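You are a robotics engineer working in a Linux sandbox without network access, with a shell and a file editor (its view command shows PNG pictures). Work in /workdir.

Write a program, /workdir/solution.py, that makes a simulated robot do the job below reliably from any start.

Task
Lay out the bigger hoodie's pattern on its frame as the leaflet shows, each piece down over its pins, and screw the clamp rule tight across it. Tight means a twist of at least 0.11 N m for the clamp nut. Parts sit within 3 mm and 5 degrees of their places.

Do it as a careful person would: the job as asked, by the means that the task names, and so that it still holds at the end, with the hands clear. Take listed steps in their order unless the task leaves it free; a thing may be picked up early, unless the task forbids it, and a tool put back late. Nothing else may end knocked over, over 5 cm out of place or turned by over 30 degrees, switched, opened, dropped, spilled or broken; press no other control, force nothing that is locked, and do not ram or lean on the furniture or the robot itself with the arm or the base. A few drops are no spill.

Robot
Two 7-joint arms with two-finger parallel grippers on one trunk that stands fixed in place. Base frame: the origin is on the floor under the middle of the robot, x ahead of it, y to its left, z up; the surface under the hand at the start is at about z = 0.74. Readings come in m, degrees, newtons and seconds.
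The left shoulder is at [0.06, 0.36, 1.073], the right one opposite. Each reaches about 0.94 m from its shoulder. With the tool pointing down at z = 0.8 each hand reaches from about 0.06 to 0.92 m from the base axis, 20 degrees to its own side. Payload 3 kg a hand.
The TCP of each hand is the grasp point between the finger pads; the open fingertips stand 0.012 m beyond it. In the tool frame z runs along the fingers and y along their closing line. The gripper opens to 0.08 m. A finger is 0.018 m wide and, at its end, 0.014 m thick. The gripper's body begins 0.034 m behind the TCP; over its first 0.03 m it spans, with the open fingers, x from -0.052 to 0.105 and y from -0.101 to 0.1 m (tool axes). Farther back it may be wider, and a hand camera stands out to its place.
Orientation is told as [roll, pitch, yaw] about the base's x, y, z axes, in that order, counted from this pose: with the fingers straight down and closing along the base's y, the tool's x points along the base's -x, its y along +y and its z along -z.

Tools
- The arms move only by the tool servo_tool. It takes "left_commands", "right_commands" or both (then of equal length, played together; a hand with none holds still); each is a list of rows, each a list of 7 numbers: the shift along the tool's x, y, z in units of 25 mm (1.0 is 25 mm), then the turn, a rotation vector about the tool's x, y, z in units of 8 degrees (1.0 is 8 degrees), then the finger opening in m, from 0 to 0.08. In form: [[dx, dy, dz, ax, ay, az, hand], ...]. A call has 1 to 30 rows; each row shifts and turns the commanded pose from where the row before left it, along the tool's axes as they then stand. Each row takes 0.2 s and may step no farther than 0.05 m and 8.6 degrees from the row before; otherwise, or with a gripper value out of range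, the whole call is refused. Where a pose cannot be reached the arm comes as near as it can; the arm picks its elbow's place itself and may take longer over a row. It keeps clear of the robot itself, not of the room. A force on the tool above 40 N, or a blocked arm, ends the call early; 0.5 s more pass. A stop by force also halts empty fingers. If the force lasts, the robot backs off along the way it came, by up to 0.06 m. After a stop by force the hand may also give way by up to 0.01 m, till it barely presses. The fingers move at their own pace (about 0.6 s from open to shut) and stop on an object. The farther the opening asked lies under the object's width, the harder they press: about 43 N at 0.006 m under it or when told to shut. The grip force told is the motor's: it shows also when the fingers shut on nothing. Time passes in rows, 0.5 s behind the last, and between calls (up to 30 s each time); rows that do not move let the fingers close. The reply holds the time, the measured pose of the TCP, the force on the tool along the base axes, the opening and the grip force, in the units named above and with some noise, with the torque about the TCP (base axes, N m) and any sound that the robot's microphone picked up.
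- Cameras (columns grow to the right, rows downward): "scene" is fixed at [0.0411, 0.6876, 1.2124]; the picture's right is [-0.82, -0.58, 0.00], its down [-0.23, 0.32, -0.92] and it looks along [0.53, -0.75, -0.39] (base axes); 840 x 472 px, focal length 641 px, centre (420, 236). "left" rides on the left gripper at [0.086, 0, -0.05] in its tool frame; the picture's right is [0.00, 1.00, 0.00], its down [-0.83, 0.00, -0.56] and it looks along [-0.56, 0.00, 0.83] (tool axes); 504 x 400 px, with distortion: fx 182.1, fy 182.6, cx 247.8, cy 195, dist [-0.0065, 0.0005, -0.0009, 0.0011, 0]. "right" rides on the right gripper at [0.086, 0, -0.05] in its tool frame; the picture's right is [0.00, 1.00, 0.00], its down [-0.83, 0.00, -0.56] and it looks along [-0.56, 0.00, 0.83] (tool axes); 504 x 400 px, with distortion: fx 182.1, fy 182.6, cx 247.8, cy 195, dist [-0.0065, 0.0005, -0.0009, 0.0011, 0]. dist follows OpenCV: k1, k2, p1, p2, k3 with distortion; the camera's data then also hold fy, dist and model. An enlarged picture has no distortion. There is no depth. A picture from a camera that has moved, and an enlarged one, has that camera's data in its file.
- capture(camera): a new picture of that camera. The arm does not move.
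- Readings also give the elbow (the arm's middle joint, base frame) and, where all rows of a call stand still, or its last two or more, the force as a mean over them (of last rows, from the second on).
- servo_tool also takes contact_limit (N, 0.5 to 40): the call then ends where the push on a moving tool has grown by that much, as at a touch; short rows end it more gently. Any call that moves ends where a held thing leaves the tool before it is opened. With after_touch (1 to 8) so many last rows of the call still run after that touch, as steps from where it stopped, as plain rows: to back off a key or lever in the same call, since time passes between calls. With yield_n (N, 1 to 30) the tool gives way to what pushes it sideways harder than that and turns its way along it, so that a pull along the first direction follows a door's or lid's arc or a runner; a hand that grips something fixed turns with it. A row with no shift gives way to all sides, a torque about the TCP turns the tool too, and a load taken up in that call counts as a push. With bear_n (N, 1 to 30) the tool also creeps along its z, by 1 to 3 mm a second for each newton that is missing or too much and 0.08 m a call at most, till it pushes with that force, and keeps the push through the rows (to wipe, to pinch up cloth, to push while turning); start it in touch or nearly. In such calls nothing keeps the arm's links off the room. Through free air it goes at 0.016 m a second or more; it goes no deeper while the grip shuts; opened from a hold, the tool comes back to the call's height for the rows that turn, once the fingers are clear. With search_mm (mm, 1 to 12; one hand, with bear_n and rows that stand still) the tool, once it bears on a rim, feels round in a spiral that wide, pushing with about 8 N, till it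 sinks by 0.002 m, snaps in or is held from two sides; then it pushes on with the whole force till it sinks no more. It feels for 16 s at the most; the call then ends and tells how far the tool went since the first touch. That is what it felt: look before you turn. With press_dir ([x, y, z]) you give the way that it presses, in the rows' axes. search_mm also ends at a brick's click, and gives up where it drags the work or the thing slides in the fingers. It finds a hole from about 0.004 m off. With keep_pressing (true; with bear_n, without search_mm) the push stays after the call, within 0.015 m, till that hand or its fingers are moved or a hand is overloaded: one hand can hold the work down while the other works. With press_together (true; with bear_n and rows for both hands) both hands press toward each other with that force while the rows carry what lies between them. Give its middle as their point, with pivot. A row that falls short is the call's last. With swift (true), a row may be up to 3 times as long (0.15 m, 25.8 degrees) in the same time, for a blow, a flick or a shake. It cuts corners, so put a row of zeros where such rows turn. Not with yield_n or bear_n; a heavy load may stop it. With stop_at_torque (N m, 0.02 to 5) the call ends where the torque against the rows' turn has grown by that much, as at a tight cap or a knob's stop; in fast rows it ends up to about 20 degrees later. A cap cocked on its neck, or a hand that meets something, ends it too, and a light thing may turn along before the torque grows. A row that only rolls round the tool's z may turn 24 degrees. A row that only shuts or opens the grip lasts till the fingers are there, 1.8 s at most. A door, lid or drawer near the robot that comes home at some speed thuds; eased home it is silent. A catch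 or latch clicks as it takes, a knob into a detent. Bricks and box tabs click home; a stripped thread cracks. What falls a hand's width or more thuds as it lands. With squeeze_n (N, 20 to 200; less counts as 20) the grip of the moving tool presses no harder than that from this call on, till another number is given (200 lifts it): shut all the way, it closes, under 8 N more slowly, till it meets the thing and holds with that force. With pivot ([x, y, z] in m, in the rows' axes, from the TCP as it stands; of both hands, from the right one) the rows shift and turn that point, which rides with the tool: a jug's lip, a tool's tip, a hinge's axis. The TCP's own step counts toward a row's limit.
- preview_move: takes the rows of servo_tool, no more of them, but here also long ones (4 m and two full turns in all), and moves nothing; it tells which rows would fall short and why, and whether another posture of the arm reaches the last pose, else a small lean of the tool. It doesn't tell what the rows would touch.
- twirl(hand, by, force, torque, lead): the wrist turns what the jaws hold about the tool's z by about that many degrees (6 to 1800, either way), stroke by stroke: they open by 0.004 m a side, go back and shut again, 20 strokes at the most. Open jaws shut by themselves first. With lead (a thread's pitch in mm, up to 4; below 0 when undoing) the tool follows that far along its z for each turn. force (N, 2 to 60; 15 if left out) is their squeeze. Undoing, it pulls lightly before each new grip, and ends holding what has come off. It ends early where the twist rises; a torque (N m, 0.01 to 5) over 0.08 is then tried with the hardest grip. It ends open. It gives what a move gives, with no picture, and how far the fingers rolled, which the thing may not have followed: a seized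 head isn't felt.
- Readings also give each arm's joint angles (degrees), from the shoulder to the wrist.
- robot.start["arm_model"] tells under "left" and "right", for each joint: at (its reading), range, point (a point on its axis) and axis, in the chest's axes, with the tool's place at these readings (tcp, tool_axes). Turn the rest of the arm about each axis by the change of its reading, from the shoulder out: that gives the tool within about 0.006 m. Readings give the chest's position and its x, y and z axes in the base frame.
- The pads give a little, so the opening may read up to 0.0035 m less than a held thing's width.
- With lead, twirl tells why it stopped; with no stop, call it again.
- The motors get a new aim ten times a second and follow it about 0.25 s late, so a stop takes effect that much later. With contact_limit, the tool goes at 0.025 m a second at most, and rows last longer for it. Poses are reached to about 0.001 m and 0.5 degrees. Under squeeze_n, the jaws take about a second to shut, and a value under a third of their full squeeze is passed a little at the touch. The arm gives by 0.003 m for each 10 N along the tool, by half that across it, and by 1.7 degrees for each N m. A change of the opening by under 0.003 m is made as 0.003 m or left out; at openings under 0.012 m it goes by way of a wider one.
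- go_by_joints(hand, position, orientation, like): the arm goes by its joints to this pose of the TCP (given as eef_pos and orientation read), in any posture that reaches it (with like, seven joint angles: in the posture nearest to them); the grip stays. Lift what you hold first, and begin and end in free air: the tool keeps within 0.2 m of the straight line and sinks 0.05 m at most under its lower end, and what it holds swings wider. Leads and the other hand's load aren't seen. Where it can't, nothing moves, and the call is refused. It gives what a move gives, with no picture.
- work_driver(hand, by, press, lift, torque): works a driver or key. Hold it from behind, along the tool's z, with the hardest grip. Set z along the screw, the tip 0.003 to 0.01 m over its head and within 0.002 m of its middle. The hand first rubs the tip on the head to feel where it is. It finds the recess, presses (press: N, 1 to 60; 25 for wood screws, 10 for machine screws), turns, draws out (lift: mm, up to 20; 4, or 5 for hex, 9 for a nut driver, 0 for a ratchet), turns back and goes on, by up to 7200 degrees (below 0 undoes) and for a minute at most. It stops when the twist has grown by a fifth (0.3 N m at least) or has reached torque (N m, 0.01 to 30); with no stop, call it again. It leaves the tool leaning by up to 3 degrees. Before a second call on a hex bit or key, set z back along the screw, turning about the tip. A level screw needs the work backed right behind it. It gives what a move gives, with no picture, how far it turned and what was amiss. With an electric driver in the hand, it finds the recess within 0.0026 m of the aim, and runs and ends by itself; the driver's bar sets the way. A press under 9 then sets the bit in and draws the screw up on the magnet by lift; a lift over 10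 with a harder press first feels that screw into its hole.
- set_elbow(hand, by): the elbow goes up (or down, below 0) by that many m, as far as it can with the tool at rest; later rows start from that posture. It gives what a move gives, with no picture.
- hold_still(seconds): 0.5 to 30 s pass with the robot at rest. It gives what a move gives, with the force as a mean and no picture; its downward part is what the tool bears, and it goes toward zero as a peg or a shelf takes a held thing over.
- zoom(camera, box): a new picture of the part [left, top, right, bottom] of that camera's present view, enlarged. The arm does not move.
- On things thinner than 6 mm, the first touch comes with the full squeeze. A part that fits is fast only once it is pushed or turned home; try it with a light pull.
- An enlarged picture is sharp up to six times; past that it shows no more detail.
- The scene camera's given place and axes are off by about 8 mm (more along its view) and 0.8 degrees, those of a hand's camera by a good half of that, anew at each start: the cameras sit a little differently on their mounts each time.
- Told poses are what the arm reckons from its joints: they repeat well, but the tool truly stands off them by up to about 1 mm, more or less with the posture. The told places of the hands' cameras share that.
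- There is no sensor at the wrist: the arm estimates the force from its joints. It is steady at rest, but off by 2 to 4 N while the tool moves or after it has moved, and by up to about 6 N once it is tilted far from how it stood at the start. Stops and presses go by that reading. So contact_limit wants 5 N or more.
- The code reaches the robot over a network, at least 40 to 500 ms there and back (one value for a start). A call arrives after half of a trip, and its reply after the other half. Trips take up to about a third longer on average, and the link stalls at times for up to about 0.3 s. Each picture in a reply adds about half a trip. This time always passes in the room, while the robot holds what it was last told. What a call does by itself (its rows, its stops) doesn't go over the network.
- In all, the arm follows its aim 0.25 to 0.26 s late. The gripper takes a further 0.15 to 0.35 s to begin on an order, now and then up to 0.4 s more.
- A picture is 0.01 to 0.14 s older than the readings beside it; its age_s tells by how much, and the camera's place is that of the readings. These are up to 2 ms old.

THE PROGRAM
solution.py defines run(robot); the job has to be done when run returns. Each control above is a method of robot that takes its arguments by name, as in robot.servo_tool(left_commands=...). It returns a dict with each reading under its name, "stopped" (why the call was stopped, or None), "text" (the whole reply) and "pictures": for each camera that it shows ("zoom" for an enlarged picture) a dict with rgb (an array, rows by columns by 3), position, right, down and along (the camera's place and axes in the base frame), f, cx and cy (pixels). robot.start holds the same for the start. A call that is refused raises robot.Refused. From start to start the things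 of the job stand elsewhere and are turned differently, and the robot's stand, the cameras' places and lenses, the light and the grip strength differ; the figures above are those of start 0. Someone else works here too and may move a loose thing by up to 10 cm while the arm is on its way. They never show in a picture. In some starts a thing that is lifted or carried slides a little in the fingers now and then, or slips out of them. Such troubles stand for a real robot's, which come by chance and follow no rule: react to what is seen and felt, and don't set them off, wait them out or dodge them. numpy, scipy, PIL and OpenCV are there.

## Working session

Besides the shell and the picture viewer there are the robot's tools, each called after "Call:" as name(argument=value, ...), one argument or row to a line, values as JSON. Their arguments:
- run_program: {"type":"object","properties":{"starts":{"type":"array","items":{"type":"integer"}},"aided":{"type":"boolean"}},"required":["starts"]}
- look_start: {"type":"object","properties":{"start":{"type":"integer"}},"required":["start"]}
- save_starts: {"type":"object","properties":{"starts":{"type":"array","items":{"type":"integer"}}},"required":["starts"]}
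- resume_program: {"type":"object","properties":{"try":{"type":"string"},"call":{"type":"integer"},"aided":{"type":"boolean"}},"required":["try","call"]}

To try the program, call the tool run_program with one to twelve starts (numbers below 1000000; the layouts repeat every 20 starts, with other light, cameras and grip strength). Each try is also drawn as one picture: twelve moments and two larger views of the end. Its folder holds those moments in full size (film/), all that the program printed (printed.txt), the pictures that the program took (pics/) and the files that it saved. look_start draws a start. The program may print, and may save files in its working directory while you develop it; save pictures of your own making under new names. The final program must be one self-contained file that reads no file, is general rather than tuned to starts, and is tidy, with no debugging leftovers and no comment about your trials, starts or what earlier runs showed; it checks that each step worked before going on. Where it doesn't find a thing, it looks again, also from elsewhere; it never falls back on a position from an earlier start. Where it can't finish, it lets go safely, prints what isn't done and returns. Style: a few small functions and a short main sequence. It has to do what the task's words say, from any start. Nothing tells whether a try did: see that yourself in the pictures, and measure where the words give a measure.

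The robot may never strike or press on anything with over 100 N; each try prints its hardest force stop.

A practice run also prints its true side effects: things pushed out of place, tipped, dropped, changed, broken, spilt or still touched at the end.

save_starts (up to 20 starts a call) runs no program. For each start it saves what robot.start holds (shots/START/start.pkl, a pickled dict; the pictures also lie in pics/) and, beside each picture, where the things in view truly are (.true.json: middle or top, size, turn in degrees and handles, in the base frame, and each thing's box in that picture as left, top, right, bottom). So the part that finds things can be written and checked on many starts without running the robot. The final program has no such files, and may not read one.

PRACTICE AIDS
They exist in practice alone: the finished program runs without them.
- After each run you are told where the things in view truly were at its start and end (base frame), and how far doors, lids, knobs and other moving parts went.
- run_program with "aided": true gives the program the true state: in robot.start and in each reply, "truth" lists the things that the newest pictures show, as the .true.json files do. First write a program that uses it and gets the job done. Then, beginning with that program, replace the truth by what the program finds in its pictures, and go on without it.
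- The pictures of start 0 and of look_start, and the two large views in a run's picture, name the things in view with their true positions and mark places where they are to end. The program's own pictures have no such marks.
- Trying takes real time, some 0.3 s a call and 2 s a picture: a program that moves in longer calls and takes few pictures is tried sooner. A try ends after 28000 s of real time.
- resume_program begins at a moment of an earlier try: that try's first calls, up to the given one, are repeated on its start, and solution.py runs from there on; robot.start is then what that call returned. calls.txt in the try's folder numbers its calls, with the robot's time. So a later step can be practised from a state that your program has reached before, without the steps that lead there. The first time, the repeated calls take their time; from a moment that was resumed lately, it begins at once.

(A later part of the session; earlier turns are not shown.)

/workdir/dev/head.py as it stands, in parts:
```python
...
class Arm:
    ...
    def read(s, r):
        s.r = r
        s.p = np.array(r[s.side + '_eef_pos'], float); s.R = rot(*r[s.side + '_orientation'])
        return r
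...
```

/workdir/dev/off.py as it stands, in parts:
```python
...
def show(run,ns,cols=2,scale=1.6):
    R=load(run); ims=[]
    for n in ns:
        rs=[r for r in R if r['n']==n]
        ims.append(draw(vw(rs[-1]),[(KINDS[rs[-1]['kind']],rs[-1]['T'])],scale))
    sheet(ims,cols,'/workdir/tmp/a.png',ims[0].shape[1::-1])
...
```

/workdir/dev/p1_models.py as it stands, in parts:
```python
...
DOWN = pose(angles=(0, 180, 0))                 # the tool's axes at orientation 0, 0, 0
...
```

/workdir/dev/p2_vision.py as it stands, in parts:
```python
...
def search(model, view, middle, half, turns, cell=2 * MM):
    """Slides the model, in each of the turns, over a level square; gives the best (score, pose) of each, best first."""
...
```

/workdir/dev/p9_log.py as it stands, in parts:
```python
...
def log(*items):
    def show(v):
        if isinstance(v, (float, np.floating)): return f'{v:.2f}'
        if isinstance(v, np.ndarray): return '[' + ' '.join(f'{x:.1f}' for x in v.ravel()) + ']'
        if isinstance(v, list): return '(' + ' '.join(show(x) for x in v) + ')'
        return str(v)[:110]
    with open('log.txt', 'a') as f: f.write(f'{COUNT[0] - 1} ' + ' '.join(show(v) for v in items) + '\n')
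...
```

Call:
run_program(
  starts=[5,7,11,13,14,15,16,17,18,1],
)

```text
start 5: the program ran to its end; ended at 1342 s after 1090 calls; force stops 0; side effects: none; picture: runs/025_start5/film.png
truly, at the start (base frame, m): front piece middle [0.35, 0.265, 0.76], turned -86.0 degrees; front piece middle [0.53, -0.255, 0.76], turned -93.0 degrees; yoke piece middle [0.56, -0.34, 0.76], turned -78.0 degrees; yoke piece middle [0.47, 0.175, 0.76], turned -98.0 degrees; side panel middle [0.36, 0.195, 0.76], turned -93.0 degrees; side panel middle [0.423, -0.467, 0.751], turned -111.0 degrees; sleeve piece middle [0.36, -0.255, 0.76], turned -87.0 degrees; sleeve piece middle [0.48, 0.265, 0.76], turned -94.0 degrees; cuff piece middle [0.583, 0.384, 0.751], turned -179.0 degrees; cuff piece middle [0.435, -0.34, 0.76], turned -104.0 degrees; hood half middle [0.555, 0.185, 0.76], turned -75.0 degrees; hood half middle [0.445, -0.265, 0.76], turned -110.0 degrees; centre strip middle [0.35, -0.312, 0.76], turned -90.0 degrees; neck insert middle [0.497, -0.34, 0.76], turned -65.0 degrees; hood gusset middle [0.386, 0.149, 0.76], turned 71.0 degrees; hem band middle [0.326, -0.102, 0.76], turned -90.0 degrees
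truly, at the end (base frame, m): front piece middle [0.43, -0.075, 0.774], turned -90.0 degrees; front piece middle [0.43, -0.005, 0.774], turned -90.0 degrees; yoke piece middle [0.499, -0.075, 0.774], turned -90.0 degrees; yoke piece middle [0.499, -0.004, 0.774], turned -90.0 degrees; side panel middle [0.43, 0.032, 0.774], turned -90.0 degrees; side panel middle [0.43, -0.112, 0.774], turned -90.0 degrees; sleeve piece middle [0.454, -0.145, 0.774], turned -90.0 degrees; sleeve piece middle [0.453, 0.065, 0.774], turned -90.0 degrees; cuff piece middle [0.392, 0.065, 0.774], turned 89.0 degrees; cuff piece middle [0.393, -0.145, 0.774], turned -90.0 degrees; hood half middle [0.548, -0.07, 0.774], turned -90.0 degrees; hood half middle [0.548, -0.008, 0.774], turned -90.0 degrees; centre strip middle [0.429, -0.04, 0.774], turned -90.0 degrees; neck insert middle [0.499, -0.04, 0.774], turned -90.0 degrees; hood gusset middle [0.548, -0.039, 0.774], turned 90.0 degrees; hem band middle [0.373, -0.04, 0.774], turned -90.0 degrees
Done: the pattern is laid out and the clamp rule is screwed tight.

start 7: the program ran to its end; ended at 1280 s after 734 calls; force stops 0; side effects: none; picture: runs/025_start7/film.png
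truly, at the start (base frame, m): front piece middle [0.45, 0.315, 0.76], turned -86.0 degrees; front piece middle [0.63, -0.205, 0.76], turned -93.0 degrees; yoke piece middle [0.66, -0.29, 0.76], turned -78.0 degrees; yoke piece middle [0.57, 0.225, 0.76], turned -98.0 degrees; side panel middle [0.585, 0.44, 0.751], turned 22.0 degrees; side panel middle [0.664, -0.403, 0.751], turned 39.0 degrees; sleeve piece middle [0.46, -0.205, 0.76], turned -87.0 degrees; sleeve piece middle [0.58, 0.315, 0.76], turned -94.0 degrees; cuff piece middle [0.75, 0.352, 0.76], turned 129.0 degrees; cuff piece middle [0.535, -0.29, 0.76], turned -104.0 degrees; hood half middle [0.641, 0.215, 0.76], turned -147.0 degrees; hood half middle [0.545, -0.215, 0.76], turned -110.0 degrees; centre strip middle [0.45, -0.262, 0.76], turned -90.0 degrees; neck insert middle [0.597, -0.29, 0.76], turned -65.0 degrees; hood gusset middle [0.46, 0.2, 0.76], turned -85.0 degrees; hem band middle [0.426, -0.052, 0.76], turned -90.0 degrees
truly, at the end (base frame, m): front piece middle [0.531, -0.026, 0.774], turned -90.0 degrees; front piece middle [0.53, 0.045, 0.774], turned -90.0 degrees; yoke piece middle [0.6, -0.026, 0.774], turned -90.0 degrees; yoke piece middle [0.601, 0.045, 0.774], turned -90.0 degrees; side panel middle [0.531, 0.081, 0.774], turned -90.0 degrees; side panel middle [0.53, -0.062, 0.774], turned -90.0 degrees; sleeve piece middle [0.555, -0.095, 0.774], turned -90.0 degrees; sleeve piece middle [0.555, 0.114, 0.774], turned -90.0 degrees; cuff piece middle [0.494, 0.114, 0.774], turned 89.0 degrees; cuff piece middle [0.494, -0.096, 0.774], turned -90.0 degrees; hood half middle [0.649, -0.022, 0.774], turned -90.0 degrees; hood half middle [0.65, 0.04, 0.774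], turned -90.0 degrees; centre strip middle [0.531, 0.009, 0.774], turned -90.0 degrees; neck insert middle [0.6, 0.01, 0.774], turned -90.0 degrees; hood gusset middle [0.649, 0.009, 0.774], turned -90.0 degrees; hem band middle [0.474, 0.01, 0.774], turned -90.0 degrees
Done: the pattern is laid out and the clamp rule is screwed tight.

start 11: the program ran to its end; ended at 1394 s after 756 calls; force stops 0; side effects: none; picture: runs/025_start11/film.png
truly, at the start (base frame, m): front piece middle [0.45, 0.315, 0.76], turned -86.0 degrees; front piece middle [0.63, -0.205, 0.76], turned -93.0 degrees; yoke piece middle [0.66, -0.29, 0.76], turned -78.0 degrees; yoke piece middle [0.57, 0.225, 0.76], turned -98.0 degrees; side panel middle [0.46, 0.245, 0.76], turned -93.0 degrees; side panel middle [0.666, -0.4, 0.751], turned -46.0 degrees; sleeve piece middle [0.46, -0.205, 0.76], turned -87.0 degrees; sleeve piece middle [0.58, 0.315, 0.76], turned -94.0 degrees; cuff piece middle [0.719, 0.412, 0.751], turned -114.0 degrees; cuff piece middle [0.535, -0.29, 0.76], turned -104.0 degrees; hood half middle [0.655, 0.235, 0.76], turned -75.0 degrees; hood half middle [0.545, -0.215, 0.76], turned -110.0 degrees; centre strip middle [0.45, -0.262, 0.76], turned -90.0 degrees; neck insert middle [0.597, -0.29, 0.76], turned -65.0 degrees; hood gusset middle [0.46, 0.2, 0.76], turned -85.0 degrees; hem band middle [0.426, -0.052, 0.76], turned -90.0 degrees
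truly, at the end (base frame, m): front piece middle [0.531, -0.026, 0.774], turned -90.0 degrees; front piece middle [0.53, 0.045, 0.774], turned -90.0 degrees; yoke piece middle [0.6, -0.025, 0.774], turned -90.0 degrees; yoke piece middle [0.6, 0.046, 0.774], turned -89.0 degrees; side panel middle [0.53, 0.081, 0.774], turned -90.0 degrees; side panel middle [0.531, -0.062, 0.774], turned -90.0 degrees; sleeve piece middle [0.555, -0.095, 0.774], turned -90.0 degrees; sleeve piece middle [0.554, 0.115, 0.774], turned -90.0 degrees; cuff piece middle [0.493, 0.115, 0.774], turned 90.0 degrees; cuff piece middle [0.493, -0.095, 0.774], turned -89.0 degrees; hood half middle [0.649, -0.02, 0.774], turned -90.0 degrees; hood half middle [0.649, 0.042, 0.774], turned -89.0 degrees; centre strip middle [0.53, 0.01, 0.774], turned -90.0 degrees; neck insert middle [0.6, 0.01, 0.774], turned -89.0 degrees; hood gusset middle [0.649, 0.01, 0.774], turned -90.0 degrees; hem band middle [0.473, 0.01, 0.774], turned -89.0 degrees
Done: the pattern is laid out and the clamp rule is screwed tight.

start 13: the program ran to its end; ended at 1556 s after 829 calls; force stops 0; side effects: none; picture: runs/025_start13/film.png
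truly, at the start (base frame, m): front piece middle [0.5, 0.315, 0.76], turned -86.0 degrees; front piece middle [0.68, -0.205, 0.76], turned -93.0 degrees; yoke piece middle [0.71, -0.29, 0.76], turned -78.0 degrees; yoke piece middle [0.62, 0.225, 0.76], turned -98.0 degrees; side panel middle [0.514, 0.451, 0.751], turned -8.0 degrees; side panel middle [0.505, -0.334, 0.76], turned -59.0 degrees; sleeve piece middle [0.51, -0.205, 0.76], turned -87.0 degrees; sleeve piece middle [0.63, 0.315, 0.76], turned -94.0 degrees; cuff piece middle [0.788, 0.319, 0.76], turned -82.0 degrees; cuff piece middle [0.585, -0.29, 0.76], turned -104.0 degrees; hood half middle [0.705, 0.235, 0.76], turned -75.0 degrees; hood half middle [0.595, -0.215, 0.76], turned -110.0 degrees; centre strip middle [0.5, -0.262, 0.76], turned -90.0 degrees; neck insert middle [0.647, -0.29, 0.76], turned -65.0 degrees; hood gusset middle [0.51, 0.2, 0.76], turned -85.0 degrees; hem band middle [0.476, -0.052, 0.76], turned -90.0 degrees
truly, at the end (base frame, m): front piece middle [0.58, -0.026, 0.774], turned -90.0 degrees; front piece middle [0.58, 0.046, 0.774], turned -90.0 degrees; yoke piece middle [0.649, -0.026, 0.774], turned -90.0 degrees; yoke piece middle [0.649, 0.045, 0.774], turned -90.0 degrees; side panel middle [0.58, 0.082, 0.774], turned -90.0 degrees; side panel middle [0.58, -0.062, 0.774], turned -90.0 degrees; sleeve piece middle [0.604, -0.095, 0.774], turned -90.0 degrees; sleeve piece middle [0.604, 0.115, 0.774], turned -90.0 degrees; cuff piece middle [0.543, 0.115, 0.774], turned -90.0 degrees; cuff piece middle [0.543, -0.095, 0.774], turned -90.0 degrees; hood half middle [0.699, -0.021, 0.774], turned -90.0 degrees; hood half middle [0.698, 0.042, 0.774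], turned -90.0 degrees; centre strip middle [0.58, 0.01, 0.774], turned -90.0 degrees; neck insert middle [0.649, 0.01, 0.774], turned -90.0 degrees; hood gusset middle [0.698, 0.01, 0.774], turned -89.0 degrees; hem band middle [0.523, 0.01, 0.774], turned -90.0 degrees
Done: the pattern is laid out and the clamp rule is screwed tight.

start 14: the program ran to its end; ended at 2073 s after 1566 calls; force stops 0; side effects: none; picture: runs/025_start14/film.png
truly, at the start (base frame, m): front piece middle [0.35, 0.365, 0.76], turned -86.0 degrees; front piece middle [0.53, -0.155, 0.76], turned -93.0 degrees; yoke piece middle [0.578, -0.248, 0.76], turned 117.0 degrees; yoke piece middle [0.47, 0.275, 0.76], turned -98.0 degrees; side panel middle [0.36, 0.295, 0.76], turned -93.0 degrees; side panel middle [0.323, -0.32, 0.751], turned -65.0 degrees; sleeve piece middle [0.36, -0.155, 0.76], turned -87.0 degrees; sleeve piece middle [0.48, 0.365, 0.76], turned -94.0 degrees; cuff piece middle [0.554, 0.471, 0.751], turned -26.0 degrees; cuff piece middle [0.435, -0.24, 0.76], turned -104.0 degrees; hood half middle [0.555, 0.285, 0.76], turned -75.0 degrees; hood half middle [0.445, -0.165, 0.76], turned -110.0 degrees; centre strip middle [0.35, -0.212, 0.76], turned -90.0 degrees; neck insert middle [0.497, -0.24, 0.76], turned -65.0 degrees; hood gusset middle [0.36, 0.25, 0.76], turned -85.0 degrees; hem band middle [0.326, -0.002, 0.76], turned -90.0 degrees
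truly, at the end (base frame, m): front piece middle [0.431, 0.026, 0.774], turned -89.0 degrees; front piece middle [0.43, 0.096, 0.774], turned -89.0 degrees; yoke piece middle [0.5, 0.026, 0.774], turned -90.0 degrees; yoke piece middle [0.499, 0.097, 0.774], turned -89.0 degrees; side panel middle [0.429, 0.132, 0.774], turned -89.0 degrees; side panel middle [0.431, -0.011, 0.774], turned -90.0 degrees; sleeve piece middle [0.455, -0.043, 0.774], turned -89.0 degrees; sleeve piece middle [0.453, 0.165, 0.774], turned -90.0 degrees; cuff piece middle [0.392, 0.166, 0.774], turned -89.0 degrees; cuff piece middle [0.394, -0.044, 0.774], turned -90.0 degrees; hood half middle [0.549, 0.031, 0.774], turned -90.0 degrees; hood half middle [0.548, 0.093, 0.774], turned -89.0 degrees; centre strip middle [0.43, 0.06, 0.774], turned -90.0 degrees; neck insert middle [0.499, 0.061, 0.774], turned -89.0 degrees; hood gusset middle [0.549, 0.062, 0.774], turned -89.0 degrees; hem band middle [0.373, 0.06, 0.774], turned -89.0 degrees
Done: the pattern is laid out and the clamp rule is screwed tight.

start 15: the program ran to its end; ended at 2480 s after 1828 calls; force stops 0; side effects: none; picture: runs/025_start15/film.png
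truly, at the start (base frame, m): front piece middle [0.45, 0.265, 0.76], turned -86.0 degrees; front piece middle [0.63, -0.255, 0.76], turned -93.0 degrees; yoke piece middle [0.66, -0.34, 0.76], turned -78.0 degrees; yoke piece middle [0.57, 0.175, 0.76], turned -98.0 degrees; side panel middle [0.438, 0.203, 0.76], turned -82.0 degrees; side panel middle [0.364, -0.257, 0.757], turned 12.0 degrees; sleeve piece middle [0.46, -0.255, 0.76], turned -87.0 degrees; sleeve piece middle [0.58, 0.265, 0.76], turned -94.0 degrees; cuff piece middle [0.773, 0.294, 0.76], turned -147.0 degrees; cuff piece middle [0.541, -0.35, 0.76], turned 101.0 degrees; hood half middle [0.641, 0.173, 0.76], turned 28.0 degrees; hood half middle [0.545, -0.265, 0.76], turned -110.0 degrees; centre strip middle [0.45, -0.312, 0.76], turned -90.0 degrees; neck insert middle [0.597, -0.34, 0.76], turned -65.0 degrees; hood gusset middle [0.46, 0.15, 0.76], turned -85.0 degrees; hem band middle [0.426, -0.102, 0.76], turned -90.0 degrees
truly, at the end (base frame, m): front piece middle [0.531, -0.076, 0.774], turned -90.0 degrees; front piece middle [0.531, -0.005, 0.774], turned -90.0 degrees; yoke piece middle [0.6, -0.076, 0.774], turned -90.0 degrees; yoke piece middle [0.6, -0.005, 0.774], turned -90.0 degrees; side panel middle [0.531, 0.031, 0.774], turned -90.0 degrees; side panel middle [0.531, -0.112, 0.774], turned -90.0 degrees; sleeve piece middle [0.555, -0.145, 0.774], turned -90.0 degrees; sleeve piece middle [0.555, 0.064, 0.774], turned -90.0 degrees; cuff piece middle [0.494, 0.064, 0.774], turned 90.0 degrees; cuff piece middle [0.493, -0.145, 0.774], turned 90.0 degrees; hood half middle [0.649, -0.072, 0.774], turned -90.0 degrees; hood half middle [0.65, -0.01, 0.774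], turned -90.0 degrees; centre strip middle [0.531, -0.041, 0.774], turned -91.0 degrees; neck insert middle [0.6, -0.041, 0.774], turned -90.0 degrees; hood gusset middle [0.65, -0.041, 0.774], turned -91.0 degrees; hem band middle [0.474, -0.04, 0.774], turned -90.0 degrees
Stopped: not to be seen: clamp nut. Not done: lay the clamp nut, screw the clamp rule tight.

start 16: the program ran to its end; ended at 1276 s after 779 calls; force stops 0; side effects: none; picture: runs/025_start16/film.png
truly, at the start (base frame, m): front piece middle [0.45, 0.265, 0.76], turned -86.0 degrees; front piece middle [0.63, -0.255, 0.76], turned -93.0 degrees; yoke piece middle [0.673, -0.346, 0.76], turned 44.0 degrees; yoke piece middle [0.574, 0.157, 0.76], turned 1.0 degrees; side panel middle [0.46, 0.195, 0.76], turned -93.0 degrees; side panel middle [0.549, -0.435, 0.751], turned 87.0 degrees; sleeve piece middle [0.46, -0.255, 0.76], turned -87.0 degrees; sleeve piece middle [0.58, 0.265, 0.76], turned -94.0 degrees; cuff piece middle [0.759, 0.269, 0.76], turned 22.0 degrees; cuff piece middle [0.535, -0.34, 0.76], turned -104.0 degrees; hood half middle [0.655, 0.185, 0.76], turned -75.0 degrees; hood half middle [0.545, -0.265, 0.76], turned -110.0 degrees; centre strip middle [0.45, -0.312, 0.76], turned -90.0 degrees; neck insert middle [0.597, -0.34, 0.76], turned -65.0 degrees; hood gusset middle [0.46, 0.15, 0.76], turned -85.0 degrees; hem band middle [0.426, -0.102, 0.76], turned -90.0 degrees
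truly, at the end (base frame, m): front piece middle [0.532, -0.075, 0.774], turned -90.0 degrees; front piece middle [0.531, -0.004, 0.774], turned -90.0 degrees; yoke piece middle [0.601, -0.075, 0.774], turned -90.0 degrees; yoke piece middle [0.601, -0.004, 0.774], turned -90.0 degrees; side panel middle [0.531, 0.032, 0.774], turned -90.0 degrees; side panel middle [0.532, -0.111, 0.774], turned -90.0 degrees; sleeve piece middle [0.555, -0.144, 0.774], turned -90.0 degrees; sleeve piece middle [0.555, 0.065, 0.774], turned -90.0 degrees; cuff piece middle [0.494, 0.065, 0.774], turned -90.0 degrees; cuff piece middle [0.494, -0.145, 0.774], turned -90.0 degrees; hood half middle [0.65, -0.07, 0.774], turned -90.0 degrees; hood half middle [0.65, -0.009, 0.774], turned -90.0 degrees; centre strip middle [0.531, -0.04, 0.774], turned -90.0 degrees; neck insert middle [0.601, -0.04, 0.774], turned -90.0 degrees; hood gusset middle [0.65, -0.04, 0.774], turned -90.0 degrees; hem band middle [0.474, -0.04, 0.774], turned -90.0 degrees
Done: the pattern is laid out and the clamp rule is screwed tight.

start 17: the program ran to its end; ended at 1370 s after 789 calls; force stops 0; side effects: none; picture: runs/025_start17/film.png
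truly, at the start (base frame, m): front piece middle [0.45, 0.215, 0.76], turned -86.0 degrees; front piece middle [0.63, -0.305, 0.76], turned -93.0 degrees; yoke piece middle [0.66, -0.39, 0.76], turned -78.0 degrees; yoke piece middle [0.57, 0.125, 0.76], turned -98.0 degrees; side panel middle [0.643, 0.322, 0.751], turned 72.0 degrees; side panel middle [0.481, -0.483, 0.756], turned -173.0 degrees; sleeve piece middle [0.408, -0.291, 0.76], turned 93.0 degrees; sleeve piece middle [0.58, 0.215, 0.76], turned -94.0 degrees; cuff piece middle [0.742, 0.188, 0.76], turned 41.0 degrees; cuff piece middle [0.535, -0.39, 0.76], turned -104.0 degrees; hood half middle [0.655, 0.135, 0.76], turned -75.0 degrees; hood half middle [0.545, -0.315, 0.76], turned -110.0 degrees; centre strip middle [0.45, -0.362, 0.76], turned -90.0 degrees; neck insert middle [0.597, -0.39, 0.76], turned -65.0 degrees; hood gusset middle [0.424, 0.004, 0.76], turned 177.0 degrees; hem band middle [0.426, -0.152, 0.76], turned -90.0 degrees
truly, at the end (base frame, m): front piece middle [0.53, -0.125, 0.774], turned -90.0 degrees; front piece middle [0.531, -0.054, 0.774], turned -90.0 degrees; yoke piece middle [0.6, -0.125, 0.774], turned -90.0 degrees; yoke piece middle [0.6, -0.055, 0.774], turned -90.0 degrees; side panel middle [0.531, -0.018, 0.774], turned -90.0 degrees; side panel middle [0.531, -0.162, 0.774], turned -90.0 degrees; sleeve piece middle [0.554, -0.194, 0.774], turned -90.0 degrees; sleeve piece middle [0.555, 0.015, 0.774], turned -91.0 degrees; cuff piece middle [0.494, 0.016, 0.774], turned 90.0 degrees; cuff piece middle [0.493, -0.194, 0.774], turned -90.0 degrees; hood half middle [0.649, -0.121, 0.774], turned -90.0 degrees; hood half middle [0.649, -0.059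, 0.774], turned -90.0 degrees; centre strip middle [0.53, -0.09, 0.774], turned -90.0 degrees; neck insert middle [0.6, -0.09, 0.774], turned -90.0 degrees; hood gusset middle [0.649, -0.09, 0.774], turned 90.0 degrees; hem band middle [0.473, -0.09, 0.774], turned -90.0 degrees
Done: the pattern is laid out and the clamp rule is screwed tight.

start 18: the program ran to its end; ended at 1262 s after 803 calls; force stops 0; side effects: none; picture: runs/025_start18/film.png
truly, at the start (base frame, m): front piece middle [0.45, 0.315, 0.76], turned -86.0 degrees; front piece middle [0.63, -0.205, 0.76], turned -93.0 degrees; yoke piece middle [0.66, -0.29, 0.76], turned -78.0 degrees; yoke piece middle [0.544, 0.223, 0.76], turned 82.0 degrees; side panel middle [0.46, 0.245, 0.76], turned -93.0 degrees; side panel middle [0.551, -0.387, 0.751], turned 93.0 degrees; sleeve piece middle [0.46, -0.205, 0.76], turned -87.0 degrees; sleeve piece middle [0.58, 0.315, 0.76], turned -94.0 degrees; cuff piece middle [0.744, 0.376, 0.757], turned 44.0 degrees; cuff piece middle [0.535, -0.29, 0.76], turned -104.0 degrees; hood half middle [0.655, 0.235, 0.76], turned -75.0 degrees; hood half middle [0.545, -0.215, 0.76], turned -110.0 degrees; centre strip middle [0.468, -0.293, 0.76], turned 170.0 degrees; neck insert middle [0.597, -0.29, 0.76], turned -65.0 degrees; hood gusset middle [0.46, 0.2, 0.76], turned -85.0 degrees; hem band middle [0.426, -0.052, 0.76], turned -90.0 degrees
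truly, at the end (base frame, m): front piece middle [0.532, -0.025, 0.774], turned -90.0 degrees; front piece middle [0.532, 0.046, 0.774], turned -90.0 degrees; yoke piece middle [0.601, -0.025, 0.774], turned -90.0 degrees; yoke piece middle [0.601, 0.046, 0.774], turned -90.0 degrees; side panel middle [0.531, 0.082, 0.774], turned -90.0 degrees; side panel middle [0.531, -0.061, 0.774], turned -90.0 degrees; sleeve piece middle [0.556, -0.094, 0.774], turned -90.0 degrees; sleeve piece middle [0.556, 0.115, 0.774], turned -91.0 degrees; cuff piece middle [0.494, 0.116, 0.774], turned -90.0 degrees; cuff piece middle [0.495, -0.094, 0.774], turned -90.0 degrees; hood half middle [0.65, -0.021, 0.774], turned -90.0 degrees; hood half middle [0.65, 0.041, 0.774], turned -90.0 degrees; centre strip middle [0.531, 0.01, 0.774], turned -90.0 degrees; neck insert middle [0.601, 0.01, 0.774], turned -89.0 degrees; hood gusset middle [0.65, 0.01, 0.774], turned -90.0 degrees; hem band middle [0.474, 0.01, 0.774], turned -90.0 degrees
Done: the pattern is laid out and the clamp rule is screwed tight.

start 1: the program ran to its end; ended at 1277 s after 773 calls; force stops 0; side effects: none; picture: runs/025_start1/film.png
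truly, at the start (base frame, m): front piece middle [0.5, 0.315, 0.76], turned -86.0 degrees; front piece middle [0.68, -0.205, 0.76], turned -93.0 degrees; yoke piece middle [0.71, -0.29, 0.76], turned -78.0 degrees; yoke piece middle [0.62, 0.225, 0.76], turned -98.0 degrees; side panel middle [0.51, 0.245, 0.76], turned -93.0 degrees; side panel middle [0.677, -0.378, 0.751], turned 74.0 degrees; sleeve piece middle [0.51, -0.205, 0.76], turned -87.0 degrees; sleeve piece middle [0.63, 0.315, 0.76], turned -94.0 degrees; cuff piece middle [0.76, 0.331, 0.76], turned 85.0 degrees; cuff piece middle [0.585, -0.29, 0.76], turned -104.0 degrees; hood half middle [0.693, 0.221, 0.76], turned 46.0 degrees; hood half middle [0.595, -0.215, 0.76], turned -110.0 degrees; centre strip middle [0.5, -0.262, 0.76], turned -90.0 degrees; neck insert middle [0.647, -0.29, 0.76], turned -65.0 degrees; hood gusset middle [0.51, 0.2, 0.76], turned -85.0 degrees; hem band middle [0.476, -0.052, 0.76], turned -90.0 degrees
truly, at the end (base frame, m): front piece middle [0.581, -0.026, 0.774], turned -90.0 degrees; front piece middle [0.58, 0.045, 0.774], turned -90.0 degrees; yoke piece middle [0.65, -0.025, 0.774], turned -90.0 degrees; yoke piece middle [0.65, 0.045, 0.774], turned -90.0 degrees; side panel middle [0.58, 0.081, 0.774], turned -90.0 degrees; side panel middle [0.581, -0.062, 0.774], turned -90.0 degrees; sleeve piece middle [0.605, -0.095, 0.774], turned -90.0 degrees; sleeve piece middle [0.604, 0.115, 0.774], turned -90.0 degrees; cuff piece middle [0.543, 0.115, 0.774], turned 90.0 degrees; cuff piece middle [0.544, -0.095, 0.774], turned -89.0 degrees; hood half middle [0.699, -0.021, 0.774], turned -89.0 degrees; hood half middle [0.699, 0.042, 0.774], turned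 -89.0 degrees; centre strip middle [0.58, 0.01, 0.774], turned -89.0 degrees; neck insert middle [0.65, 0.011, 0.774], turned -90.0 degrees; hood gusset middle [0.699, 0.01, 0.774], turned -90.0 degrees; hem band middle [0.523, 0.009, 0.774], turned -90.0 degrees
Done: the pattern is laid out and the clamp rule is screwed tight.
```

```bash
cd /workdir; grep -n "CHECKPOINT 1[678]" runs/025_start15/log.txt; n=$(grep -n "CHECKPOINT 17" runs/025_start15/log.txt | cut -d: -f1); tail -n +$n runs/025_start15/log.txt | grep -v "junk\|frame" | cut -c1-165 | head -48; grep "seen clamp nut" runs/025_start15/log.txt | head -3
```

```text
324:198 CHECKPOINT 16 call 563
353:212 CHECKPOINT 17 call 606
372:220 CHECKPOINT 18 call 633
212 CHECKPOINT 17 call 606
212 clamp nut 792.40
212   plan 0.45 left ([-0.8 0.1 -38.9] [0.0 0.1 9.8])
213   track 0.66 [1.7 -0.4 -0.2 -3.5 -6.2 0.2]
214   track 0.90 [-0.8 0.8 0.4 4.1 5.7 -1.3]
214   both  0.88 [-0.8 0.7 0.4 4.2 5.7 -1.0]
214   width 22.70 24.00
215   held 0.98 [-0.0 0.2 -0.4 -0.2 0.3 -0.9] [0.3 0.0 16.8] -0.09
216   miss [0.6 0.4 1.3]
217   held 0.98 [-0.6 -0.1 -0.0 0.1 -0.1 -0.1] [0.4 0.1 16.8] -0.08
218   miss [0.4 0.6 0.3]
218   STOP 629 8 (left hand): the force on the tool changed by as much as was asked; the commanded pose now lies on the row's  line, as far along as the tool got [1.
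218 move failed left True [-0.9 -0.5 -0.5 0.2 -0.1 -0.5] (-9.10 37.40 34.70 119.30 -37.50 34.50 62.70)
218   down [-0.1 0.1 0.2 0.2 -0.1 0.2] (1.50 -1.40 1.00)
219   track 0.98 [-0.3 0.6 0.2 0.1 0.5 -1.7]
220   lies [-0.8 0.8 0.2 0.5 0.5 0.2]
220 CHECKPOINT 18 call 633
220 clamp nut 827.50
220   plan 0.25 right ([-0.2 -0.1 8.7] [-0.1 -0.1 -20.2])
221   track 0.98 [-0.3 -0.3 -0.5 -0.3 0.5 -0.6]
222   track 0.98 [-0.3 0.1 0.0 0.2 0.1 -0.7]
222   both  0.97 [0.1 0.1 -0.2 0.2 -0.1 -0.5]
222   width 23.00 23.80
222   STOP 645 5 (right hand): the held thing left the tool; the commanded pose is now the measured one  [-0.3 -0.8 0.2] [-0.9 -2.6 -0.9]
222 move failed right True [-58.4 -189.9 7.1 0.2 0.4 -20.1] (-82.20 79.80 81.50 130.20 -87.70 77.40 47.00)
223   track 0.23 [-7.4 2.0 -0.1 1.4 1.7 -2.0]
226   seen clamp nut 0.79 0.80 0.80 [-21.3 -366.0 -26.3] 0.66 -3.89 0.48
226 clamp nut 857.10
226   plan 0.87 right ([0.2 0.6 85.6])
227   track 0.77 [-0.1 -0.2 0.0 0.5 -0.3 -0.8]
228   track 0.77 [0.1 0.8 -0.3 0.2 -0.0 -1.0]
228   both  0.77 [-0.0 -0.3 0.3 -0.4 0.0 -0.4]
228   width 23.20 23.50
228   plan 0.07 right ([0.3 -0.1 -0.0])
228   STOP 665 4 (right hand): the held thing left the tool; the commanded pose is now the measured one  [0.2 -0.9 -0.5] [-1.3 -0.7 -2.7]
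228 move failed right True [-24.3 45.8 -61.1 0.4 0.7 -72.2] (-87.70 77.80 81.20 132.10 -86.80 75.80 -29.00)
229   track 0.23 [3.8 -8.5 -2.5 0.7 -8.7 7.1]
232   seen clamp nut 0.78 0.80 0.73 [-22.6 -364.4 -26.1] 0.55 -3.71 0.53
232 clamp nut 884.20
232   plan 2.10 right ([-0.1 -0.5 -86.9] [0.1 -0.4 -20.3])
233   track 0.71 [0.5 0.2 -0.3 0.5 -0.3 -0.6]
234   track 0.54 [0.0 -1.2 0.2 -7.2 2.6 3.4]
235   track 0.71 [0.2 0.3 0.2 0.3 0.1 -0.4]
238   seen clamp nut 0.79 0.75 0.76 [-22.3 -364.1 -26.4] 0.59 -3.99 0.53
238 clamp nut 902.90
238   plan 1.90 right ([0.1 0.6 88.4])
239   track 0.74 [0.2 0.0 0.5 0.5 -0.2 -0.6]
240   track 0.74 [-0.2 0.2 -0.5 -0.1 -0.1 -0.4]
20   seen clamp nut 0.83 0.95 0.85 [128.2 279.8 -15.1] 0.77 -1.19 0.81
54   seen clamp nut 0.85 0.91 0.82 [-17.8 -424.0 -22.9] 0.17 -0.43 0.57
226   seen clamp nut 0.79 0.80 0.80 [-21.3 -366.0 -26.3] 0.66 -3.89 0.48
```

```bash
cd /workdir; grep CHECKPOINT runs/025_start14/log.txt | awk '{printf "%s:%s ", $3, $NF}'; echo; grep CHECKPOINT runs/025_start5/log.txt | awk '{printf "%s:%s ", $3, $NF}'; echo; grep -h STOP runs/025_*/log.txt | cut -c1-260 | sort -k4 | awk 'NR%12==1' | head -8
```

```text
0:358 1:387 2:434 3:470 4:521 5:567 6:603 7:647 8:678 9:705 10:727 11:751 12:780 13:806 14:841 15:868 16:900 17:953 18:1401 laid:1471 second:1535 tight:1565 
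0:123 1:152 2:175 3:210 4:238 5:300 6:335 7:369 8:395 9:421 10:446 11:479 12:504 13:534 14:567 15:593 16:620 17:655 18:703 laid:1011 second:1062 tight:1089 
243   STOP 684 15 (left hand): the force on the tool changed by as much as was asked; the commanded pose now lies on the row' s line, as far along as the tool got [0.7 -0.9 0.1] [-0.9 -0.6 0.1]
213   STOP 585 6 (right hand): the force on the tool changed by as much as was asked; the commanded pose now lies on the row' s line, as far along as the tool got [1.2 -0.3 0.5] [-1.2 -0.2 1.0]
218   STOP 629 8 (left hand): the force on the tool changed by as much as was asked; the commanded pose now lies on the row's  line, as far along as the tool got [1.5 -1.4 1.0] [-1.4 -2.3 -2.1]
```

```bash
cd /workdir; n=$(grep -n "CHECKPOINT 18" runs/025_start15/log.txt | cut -d: -f1); tail -n +$n runs/025_start15/log.txt | grep -v "junk\|frame\|STOP" | sed 's/ (-*[0-9.]* -*[0-9.]* -*[0-9.]* .*)$//' | cut -c1-120 | sed -n '28,85p' | grep -v "both\|unwound" | head -44; python3 - <<'E'
exec(open('/workdir/dev/off.py').read())
show('025_start15',[222,223,226,228],2,1.2)
E
```

```text
238   plan 1.90 right ([0.1 0.6 88.4])
239   track 0.74 [0.2 0.0 0.5 0.5 -0.2 -0.6]
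240   track 0.74 [-0.2 0.2 -0.5 -0.1 -0.1 -0.4]
240   width 22.70 24.50
240   plan 0.07 right ([0.0 0.2 0.0])
241   track 0.85 [0.7 0.9 -1.7 -0.4 0.0 0.3]
244   seen clamp nut 0.74 0.80 0.72 [-48.8 -420.4 -26.1] 0.19 -3.58 0.61
244 clamp nut 936.40
244   plan 1.50 right ([0.0 -0.2 -4.4] [0.1 -0.2 -30.2])
245   track 0.85 [-0.2 0.4 -0.1 -0.1 0.8 -0.1]
246   track 0.77 [0.2 -0.1 -0.1 -0.0 -0.1 -0.2]
246   width 22.70 23.90
247   held 0.79 [0.7 0.0 -0.1 0.0 -0.5 0.1] [-0.8 0.1 16.4] 0.65
248   miss [1.0 0.9 0.6]
249   held 0.80 [-0.0 0.1 -0.1 -0.1 0.0 -0.6] [-0.7 0.0 16.4] 0.56
250   miss [0.7 0.7 0.4]
251   held 0.81 [0.3 0.1 -0.4 -0.0 -0.1 0.3] [-0.8 0.1 16.4] 0.60
252   miss [0.9 0.2 0.5]
253   held 0.80 [0.2 0.2 -0.5 0.0 0.1 0.5] [-0.6 0.1 16.3] 0.42
254   miss [0.3 1.0 1.3]
255   held 0.81 [0.8 -0.6 -1.0 -0.1 -0.1 -0.1] [-0.7 0.1 16.4] 0.54
256   miss [1.3 0.9 0.9]
256   down [0.7 1.5 -0.7 -0.1 0.0 -0.1] (-2.10 -2.80 0.10)
257   track 0.91 [-0.5 0.0 -8.4 -0.4 0.5 -0.8]
258   lies [0.4 1.2 -9.4 -0.1 0.8 -0.0]
269   seen clamp nut 0.57 0.42 0.42 [84.4 -112.7 23.0] 69.39 13.07 0.08
278   seen clamp nut 0.61 0.38 0.42 [89.9 126.7 17.1] 104.52 2.02 0.01
294   seen clamp nut 0.66 0.38 0.30 [4.0 -158.3 -20.2] 66.63 -15.62 0.25
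302   seen clamp nut 0.63 0.34 0.32 [92.1 -133.9 4.6] 54.73 -3.02 0.03
306   seen clamp nut 0.65 0.31 0.30 [92.0 -132.5 4.8] 54.45 -2.80 0.06
308   seen clamp nut 0.70 0.33 0.35 [92.1 -82.3 5.1] 54.86 -2.64 0.03
319   seen clamp nut 0.59 0.33 0.20 [-4.5 160.8 -6.4] 58.18 -10.33 0.17
326   seen clamp nut 0.56 0.38 0.27 [-237.4 216.2 14.8] 75.14 26.84 0.08
338   seen clamp nut 0.60 0.34 0.32 [1.6 -156.3 -15.0] 51.99 -16.50 0.26
340   seen clamp nut 0.87 0.41 0.22 [-1.2 -146.6 -4.5] 129.47 -12.07 0.10
347   seen clamp nut 0.61 0.44 0.23 [-7.5 -147.9 -24.6] 50.69 -17.24 0.11
349   seen clamp nut 0.67 0.48 0.32 [-3.2 -161.9 -8.1] 49.53 -11.97 0.15
370   seen clamp nut 0.59 0.26 0.15 [-236.8 -267.4 0.9] 97.41 9.87 0.05
375   seen clamp nut 0.56 0.33 0.20 [-236.6 117.1 4.4] 97.00 13.40 0.07
378   seen clamp nut 0.86 0.75 0.72 [-104.7 11.8 -1.8] 103.58 -9.68 0.37
382   seen clamp nut 0.60 0.57 0.58 [95.8 133.4 2.4] 67.29 -7.52 0.03
388   seen clamp nut 0.66 0.37 0.17 [-2.1 162.7 -5.9] 61.84 -8.29 0.25
395   seen clamp nut 0.56 0.28 0.10 [80.2 149.2 11.1] 116.98 -5.77 0.04
426   seen clamp nut 0.59 0.72 0.68 [-2.7 -140.5 8.2] 0.12 -3.69 0.68
```

View /workdir/tmp/a.png

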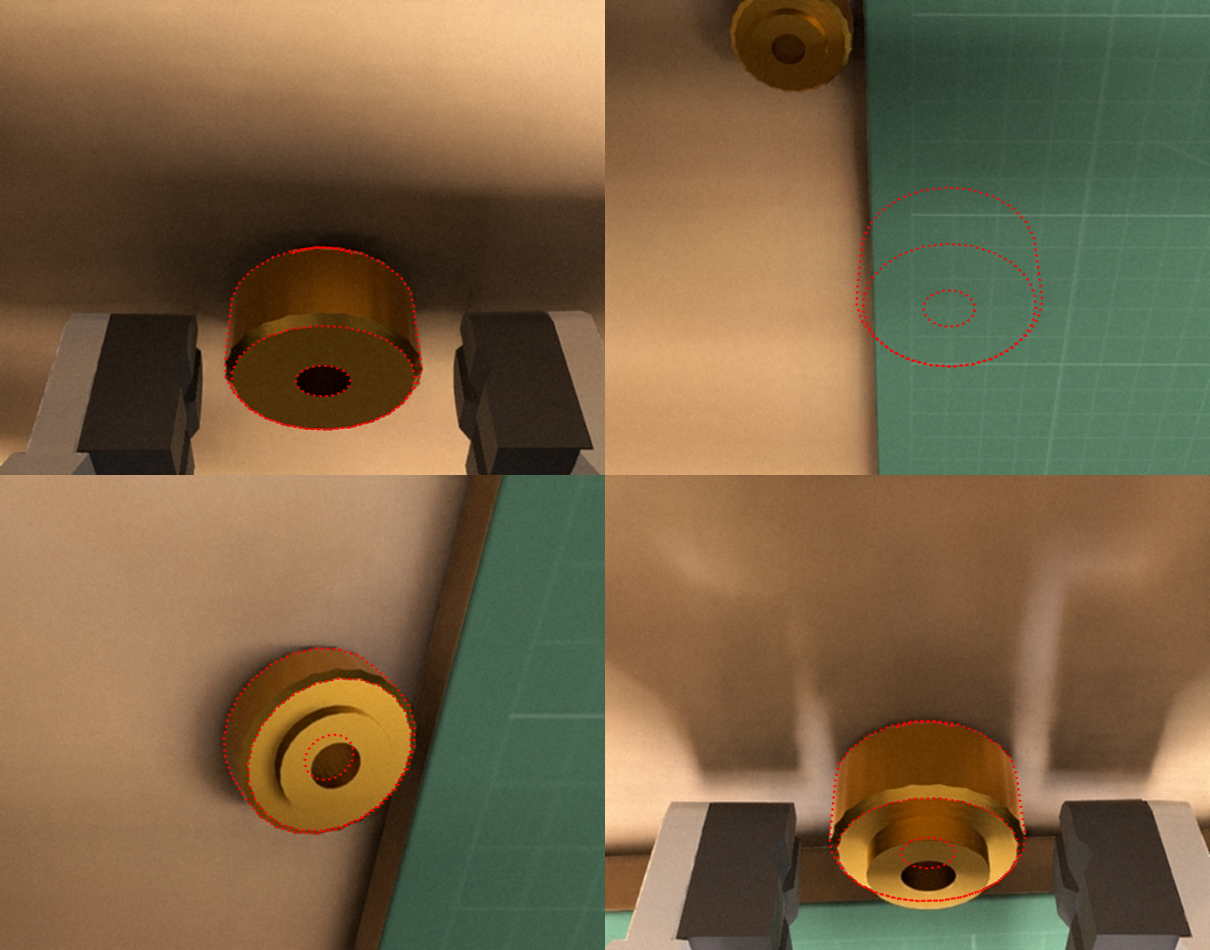

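```bash
cd /workdir
python3 - <<'E'
import glob,re
for run in sorted(glob.glob('runs/02[245]_*')):
    L=open(run+'/log.txt').read().splitlines(); name=None; out=[]
    for i,l in enumerate(L):
        m=re.match(r'-?\d+ ((hood|neck|centre|front|yoke|hem|side|cuff|sleeve|clamp)[a-z ]*) [\d.]+$',l)
        if m: name=m.group(1)
        if 'held thing left' in l:
            nxt=next((x for x in L[i+1:i+60] if ('seen '+name in x and float(x.split()[len(name.split())+4])>0.68) or ('  track' in x and float(x.split()[2])>0.55)),'')
            g=re.search(r'\[(.*?)\] ([\d.]+) ',nxt)
            out.append(name+(':(%s) t%d'%(' '.join(str(round(float(v))) for v in g.group(1).split()),float(g.group(2))) if 'seen' in nxt else ':near'))
    if out: print(run[5:],'; '.join(out))
E
for s in 14 5; do echo == $s; n=$(grep -n "CHECKPOINT 17" runs/025_start$s/log.txt | cut -d: -f1); tail -n +$n runs/025_start$s/log.txt | grep "plan\|clamp nut\|CHECKPOINT 18\|CHECKPOINT laid\|width" | cut -c1-100 | head -16; done; awk '{print $4}' runs/025_start14/calls.txt | uniq -c | awk '$1>12' | head
```

```text
022_start12 cuff:(-18 -195 -2) t106; cuff:(-151 -115 -1) t105
024_start7 sleeve:(-19 250 -15) t0
025_start14 front:(49 -217 -14) t0; front:(-133 304 -12) t0
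025_start15 clamp nut:(-21 -366 -26) t0; clamp nut:(-23 -364 -26) t0
== 14
393 clamp nut 1321.80
393   plan 0.90 right ([0.2 -10.1 78.9])
397 clamp nut 1403.70
397   plan 1.38 right ([0.3 -19.7 108.9])
399   width 23.00 43.70
399   plan 0.48 right ([0.1 -17.2 45.0])
401 clamp nut 1488.20
401   plan 0.60 right ([-0.0 0.2 25.1] [-0.1 -0.2 20.5])
403   width 22.70 43.80
409 CHECKPOINT 18 call 1401
409 clamp nut 1527.40
409   plan 1.68 left ([0.0 -20.1 3.2])
411   width 22.40 44.00
411   plan 1.02 left ([-0.3 52.7 -180.2])
413 clamp nut 1581.30
413   plan 0.27 left ([-1.0 3.5 -19.1] [-0.2 0.1 -19.7])
== 5
217 clamp nut 781.30
217   plan 0.76 right ([1.6 -2.0 -3.8])
219   width 22.80 36.40
219   plan 0.47 right ([-0.3 18.2 -0.0])
221 clamp nut 816.80
221   plan 0.34 right ([0.1 0.4 30.2] [-0.1 -0.1 20.3])
223   width 22.60 35.60
229 CHECKPOINT 18 call 703
229 clamp nut 848.60
229   plan 1.16 right ([0.1 9.9 -8.0])
231   width 22.80 35.80
231   plan 0.27 right ([-0.1 10.3 -0.0])
233 clamp nut 904.90
233   plan 0.29 right ([0.0 0.8 10.0] [0.0 -0.2 -19.7])
235   width 22.30 35.70
241 CHECKPOINT laid call 1011
     13 servo_tool
     13 servo_tool
     13 servo_tool
     13 servo_tool
     77 preview_move
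    119 preview_move
    189 preview_move
```

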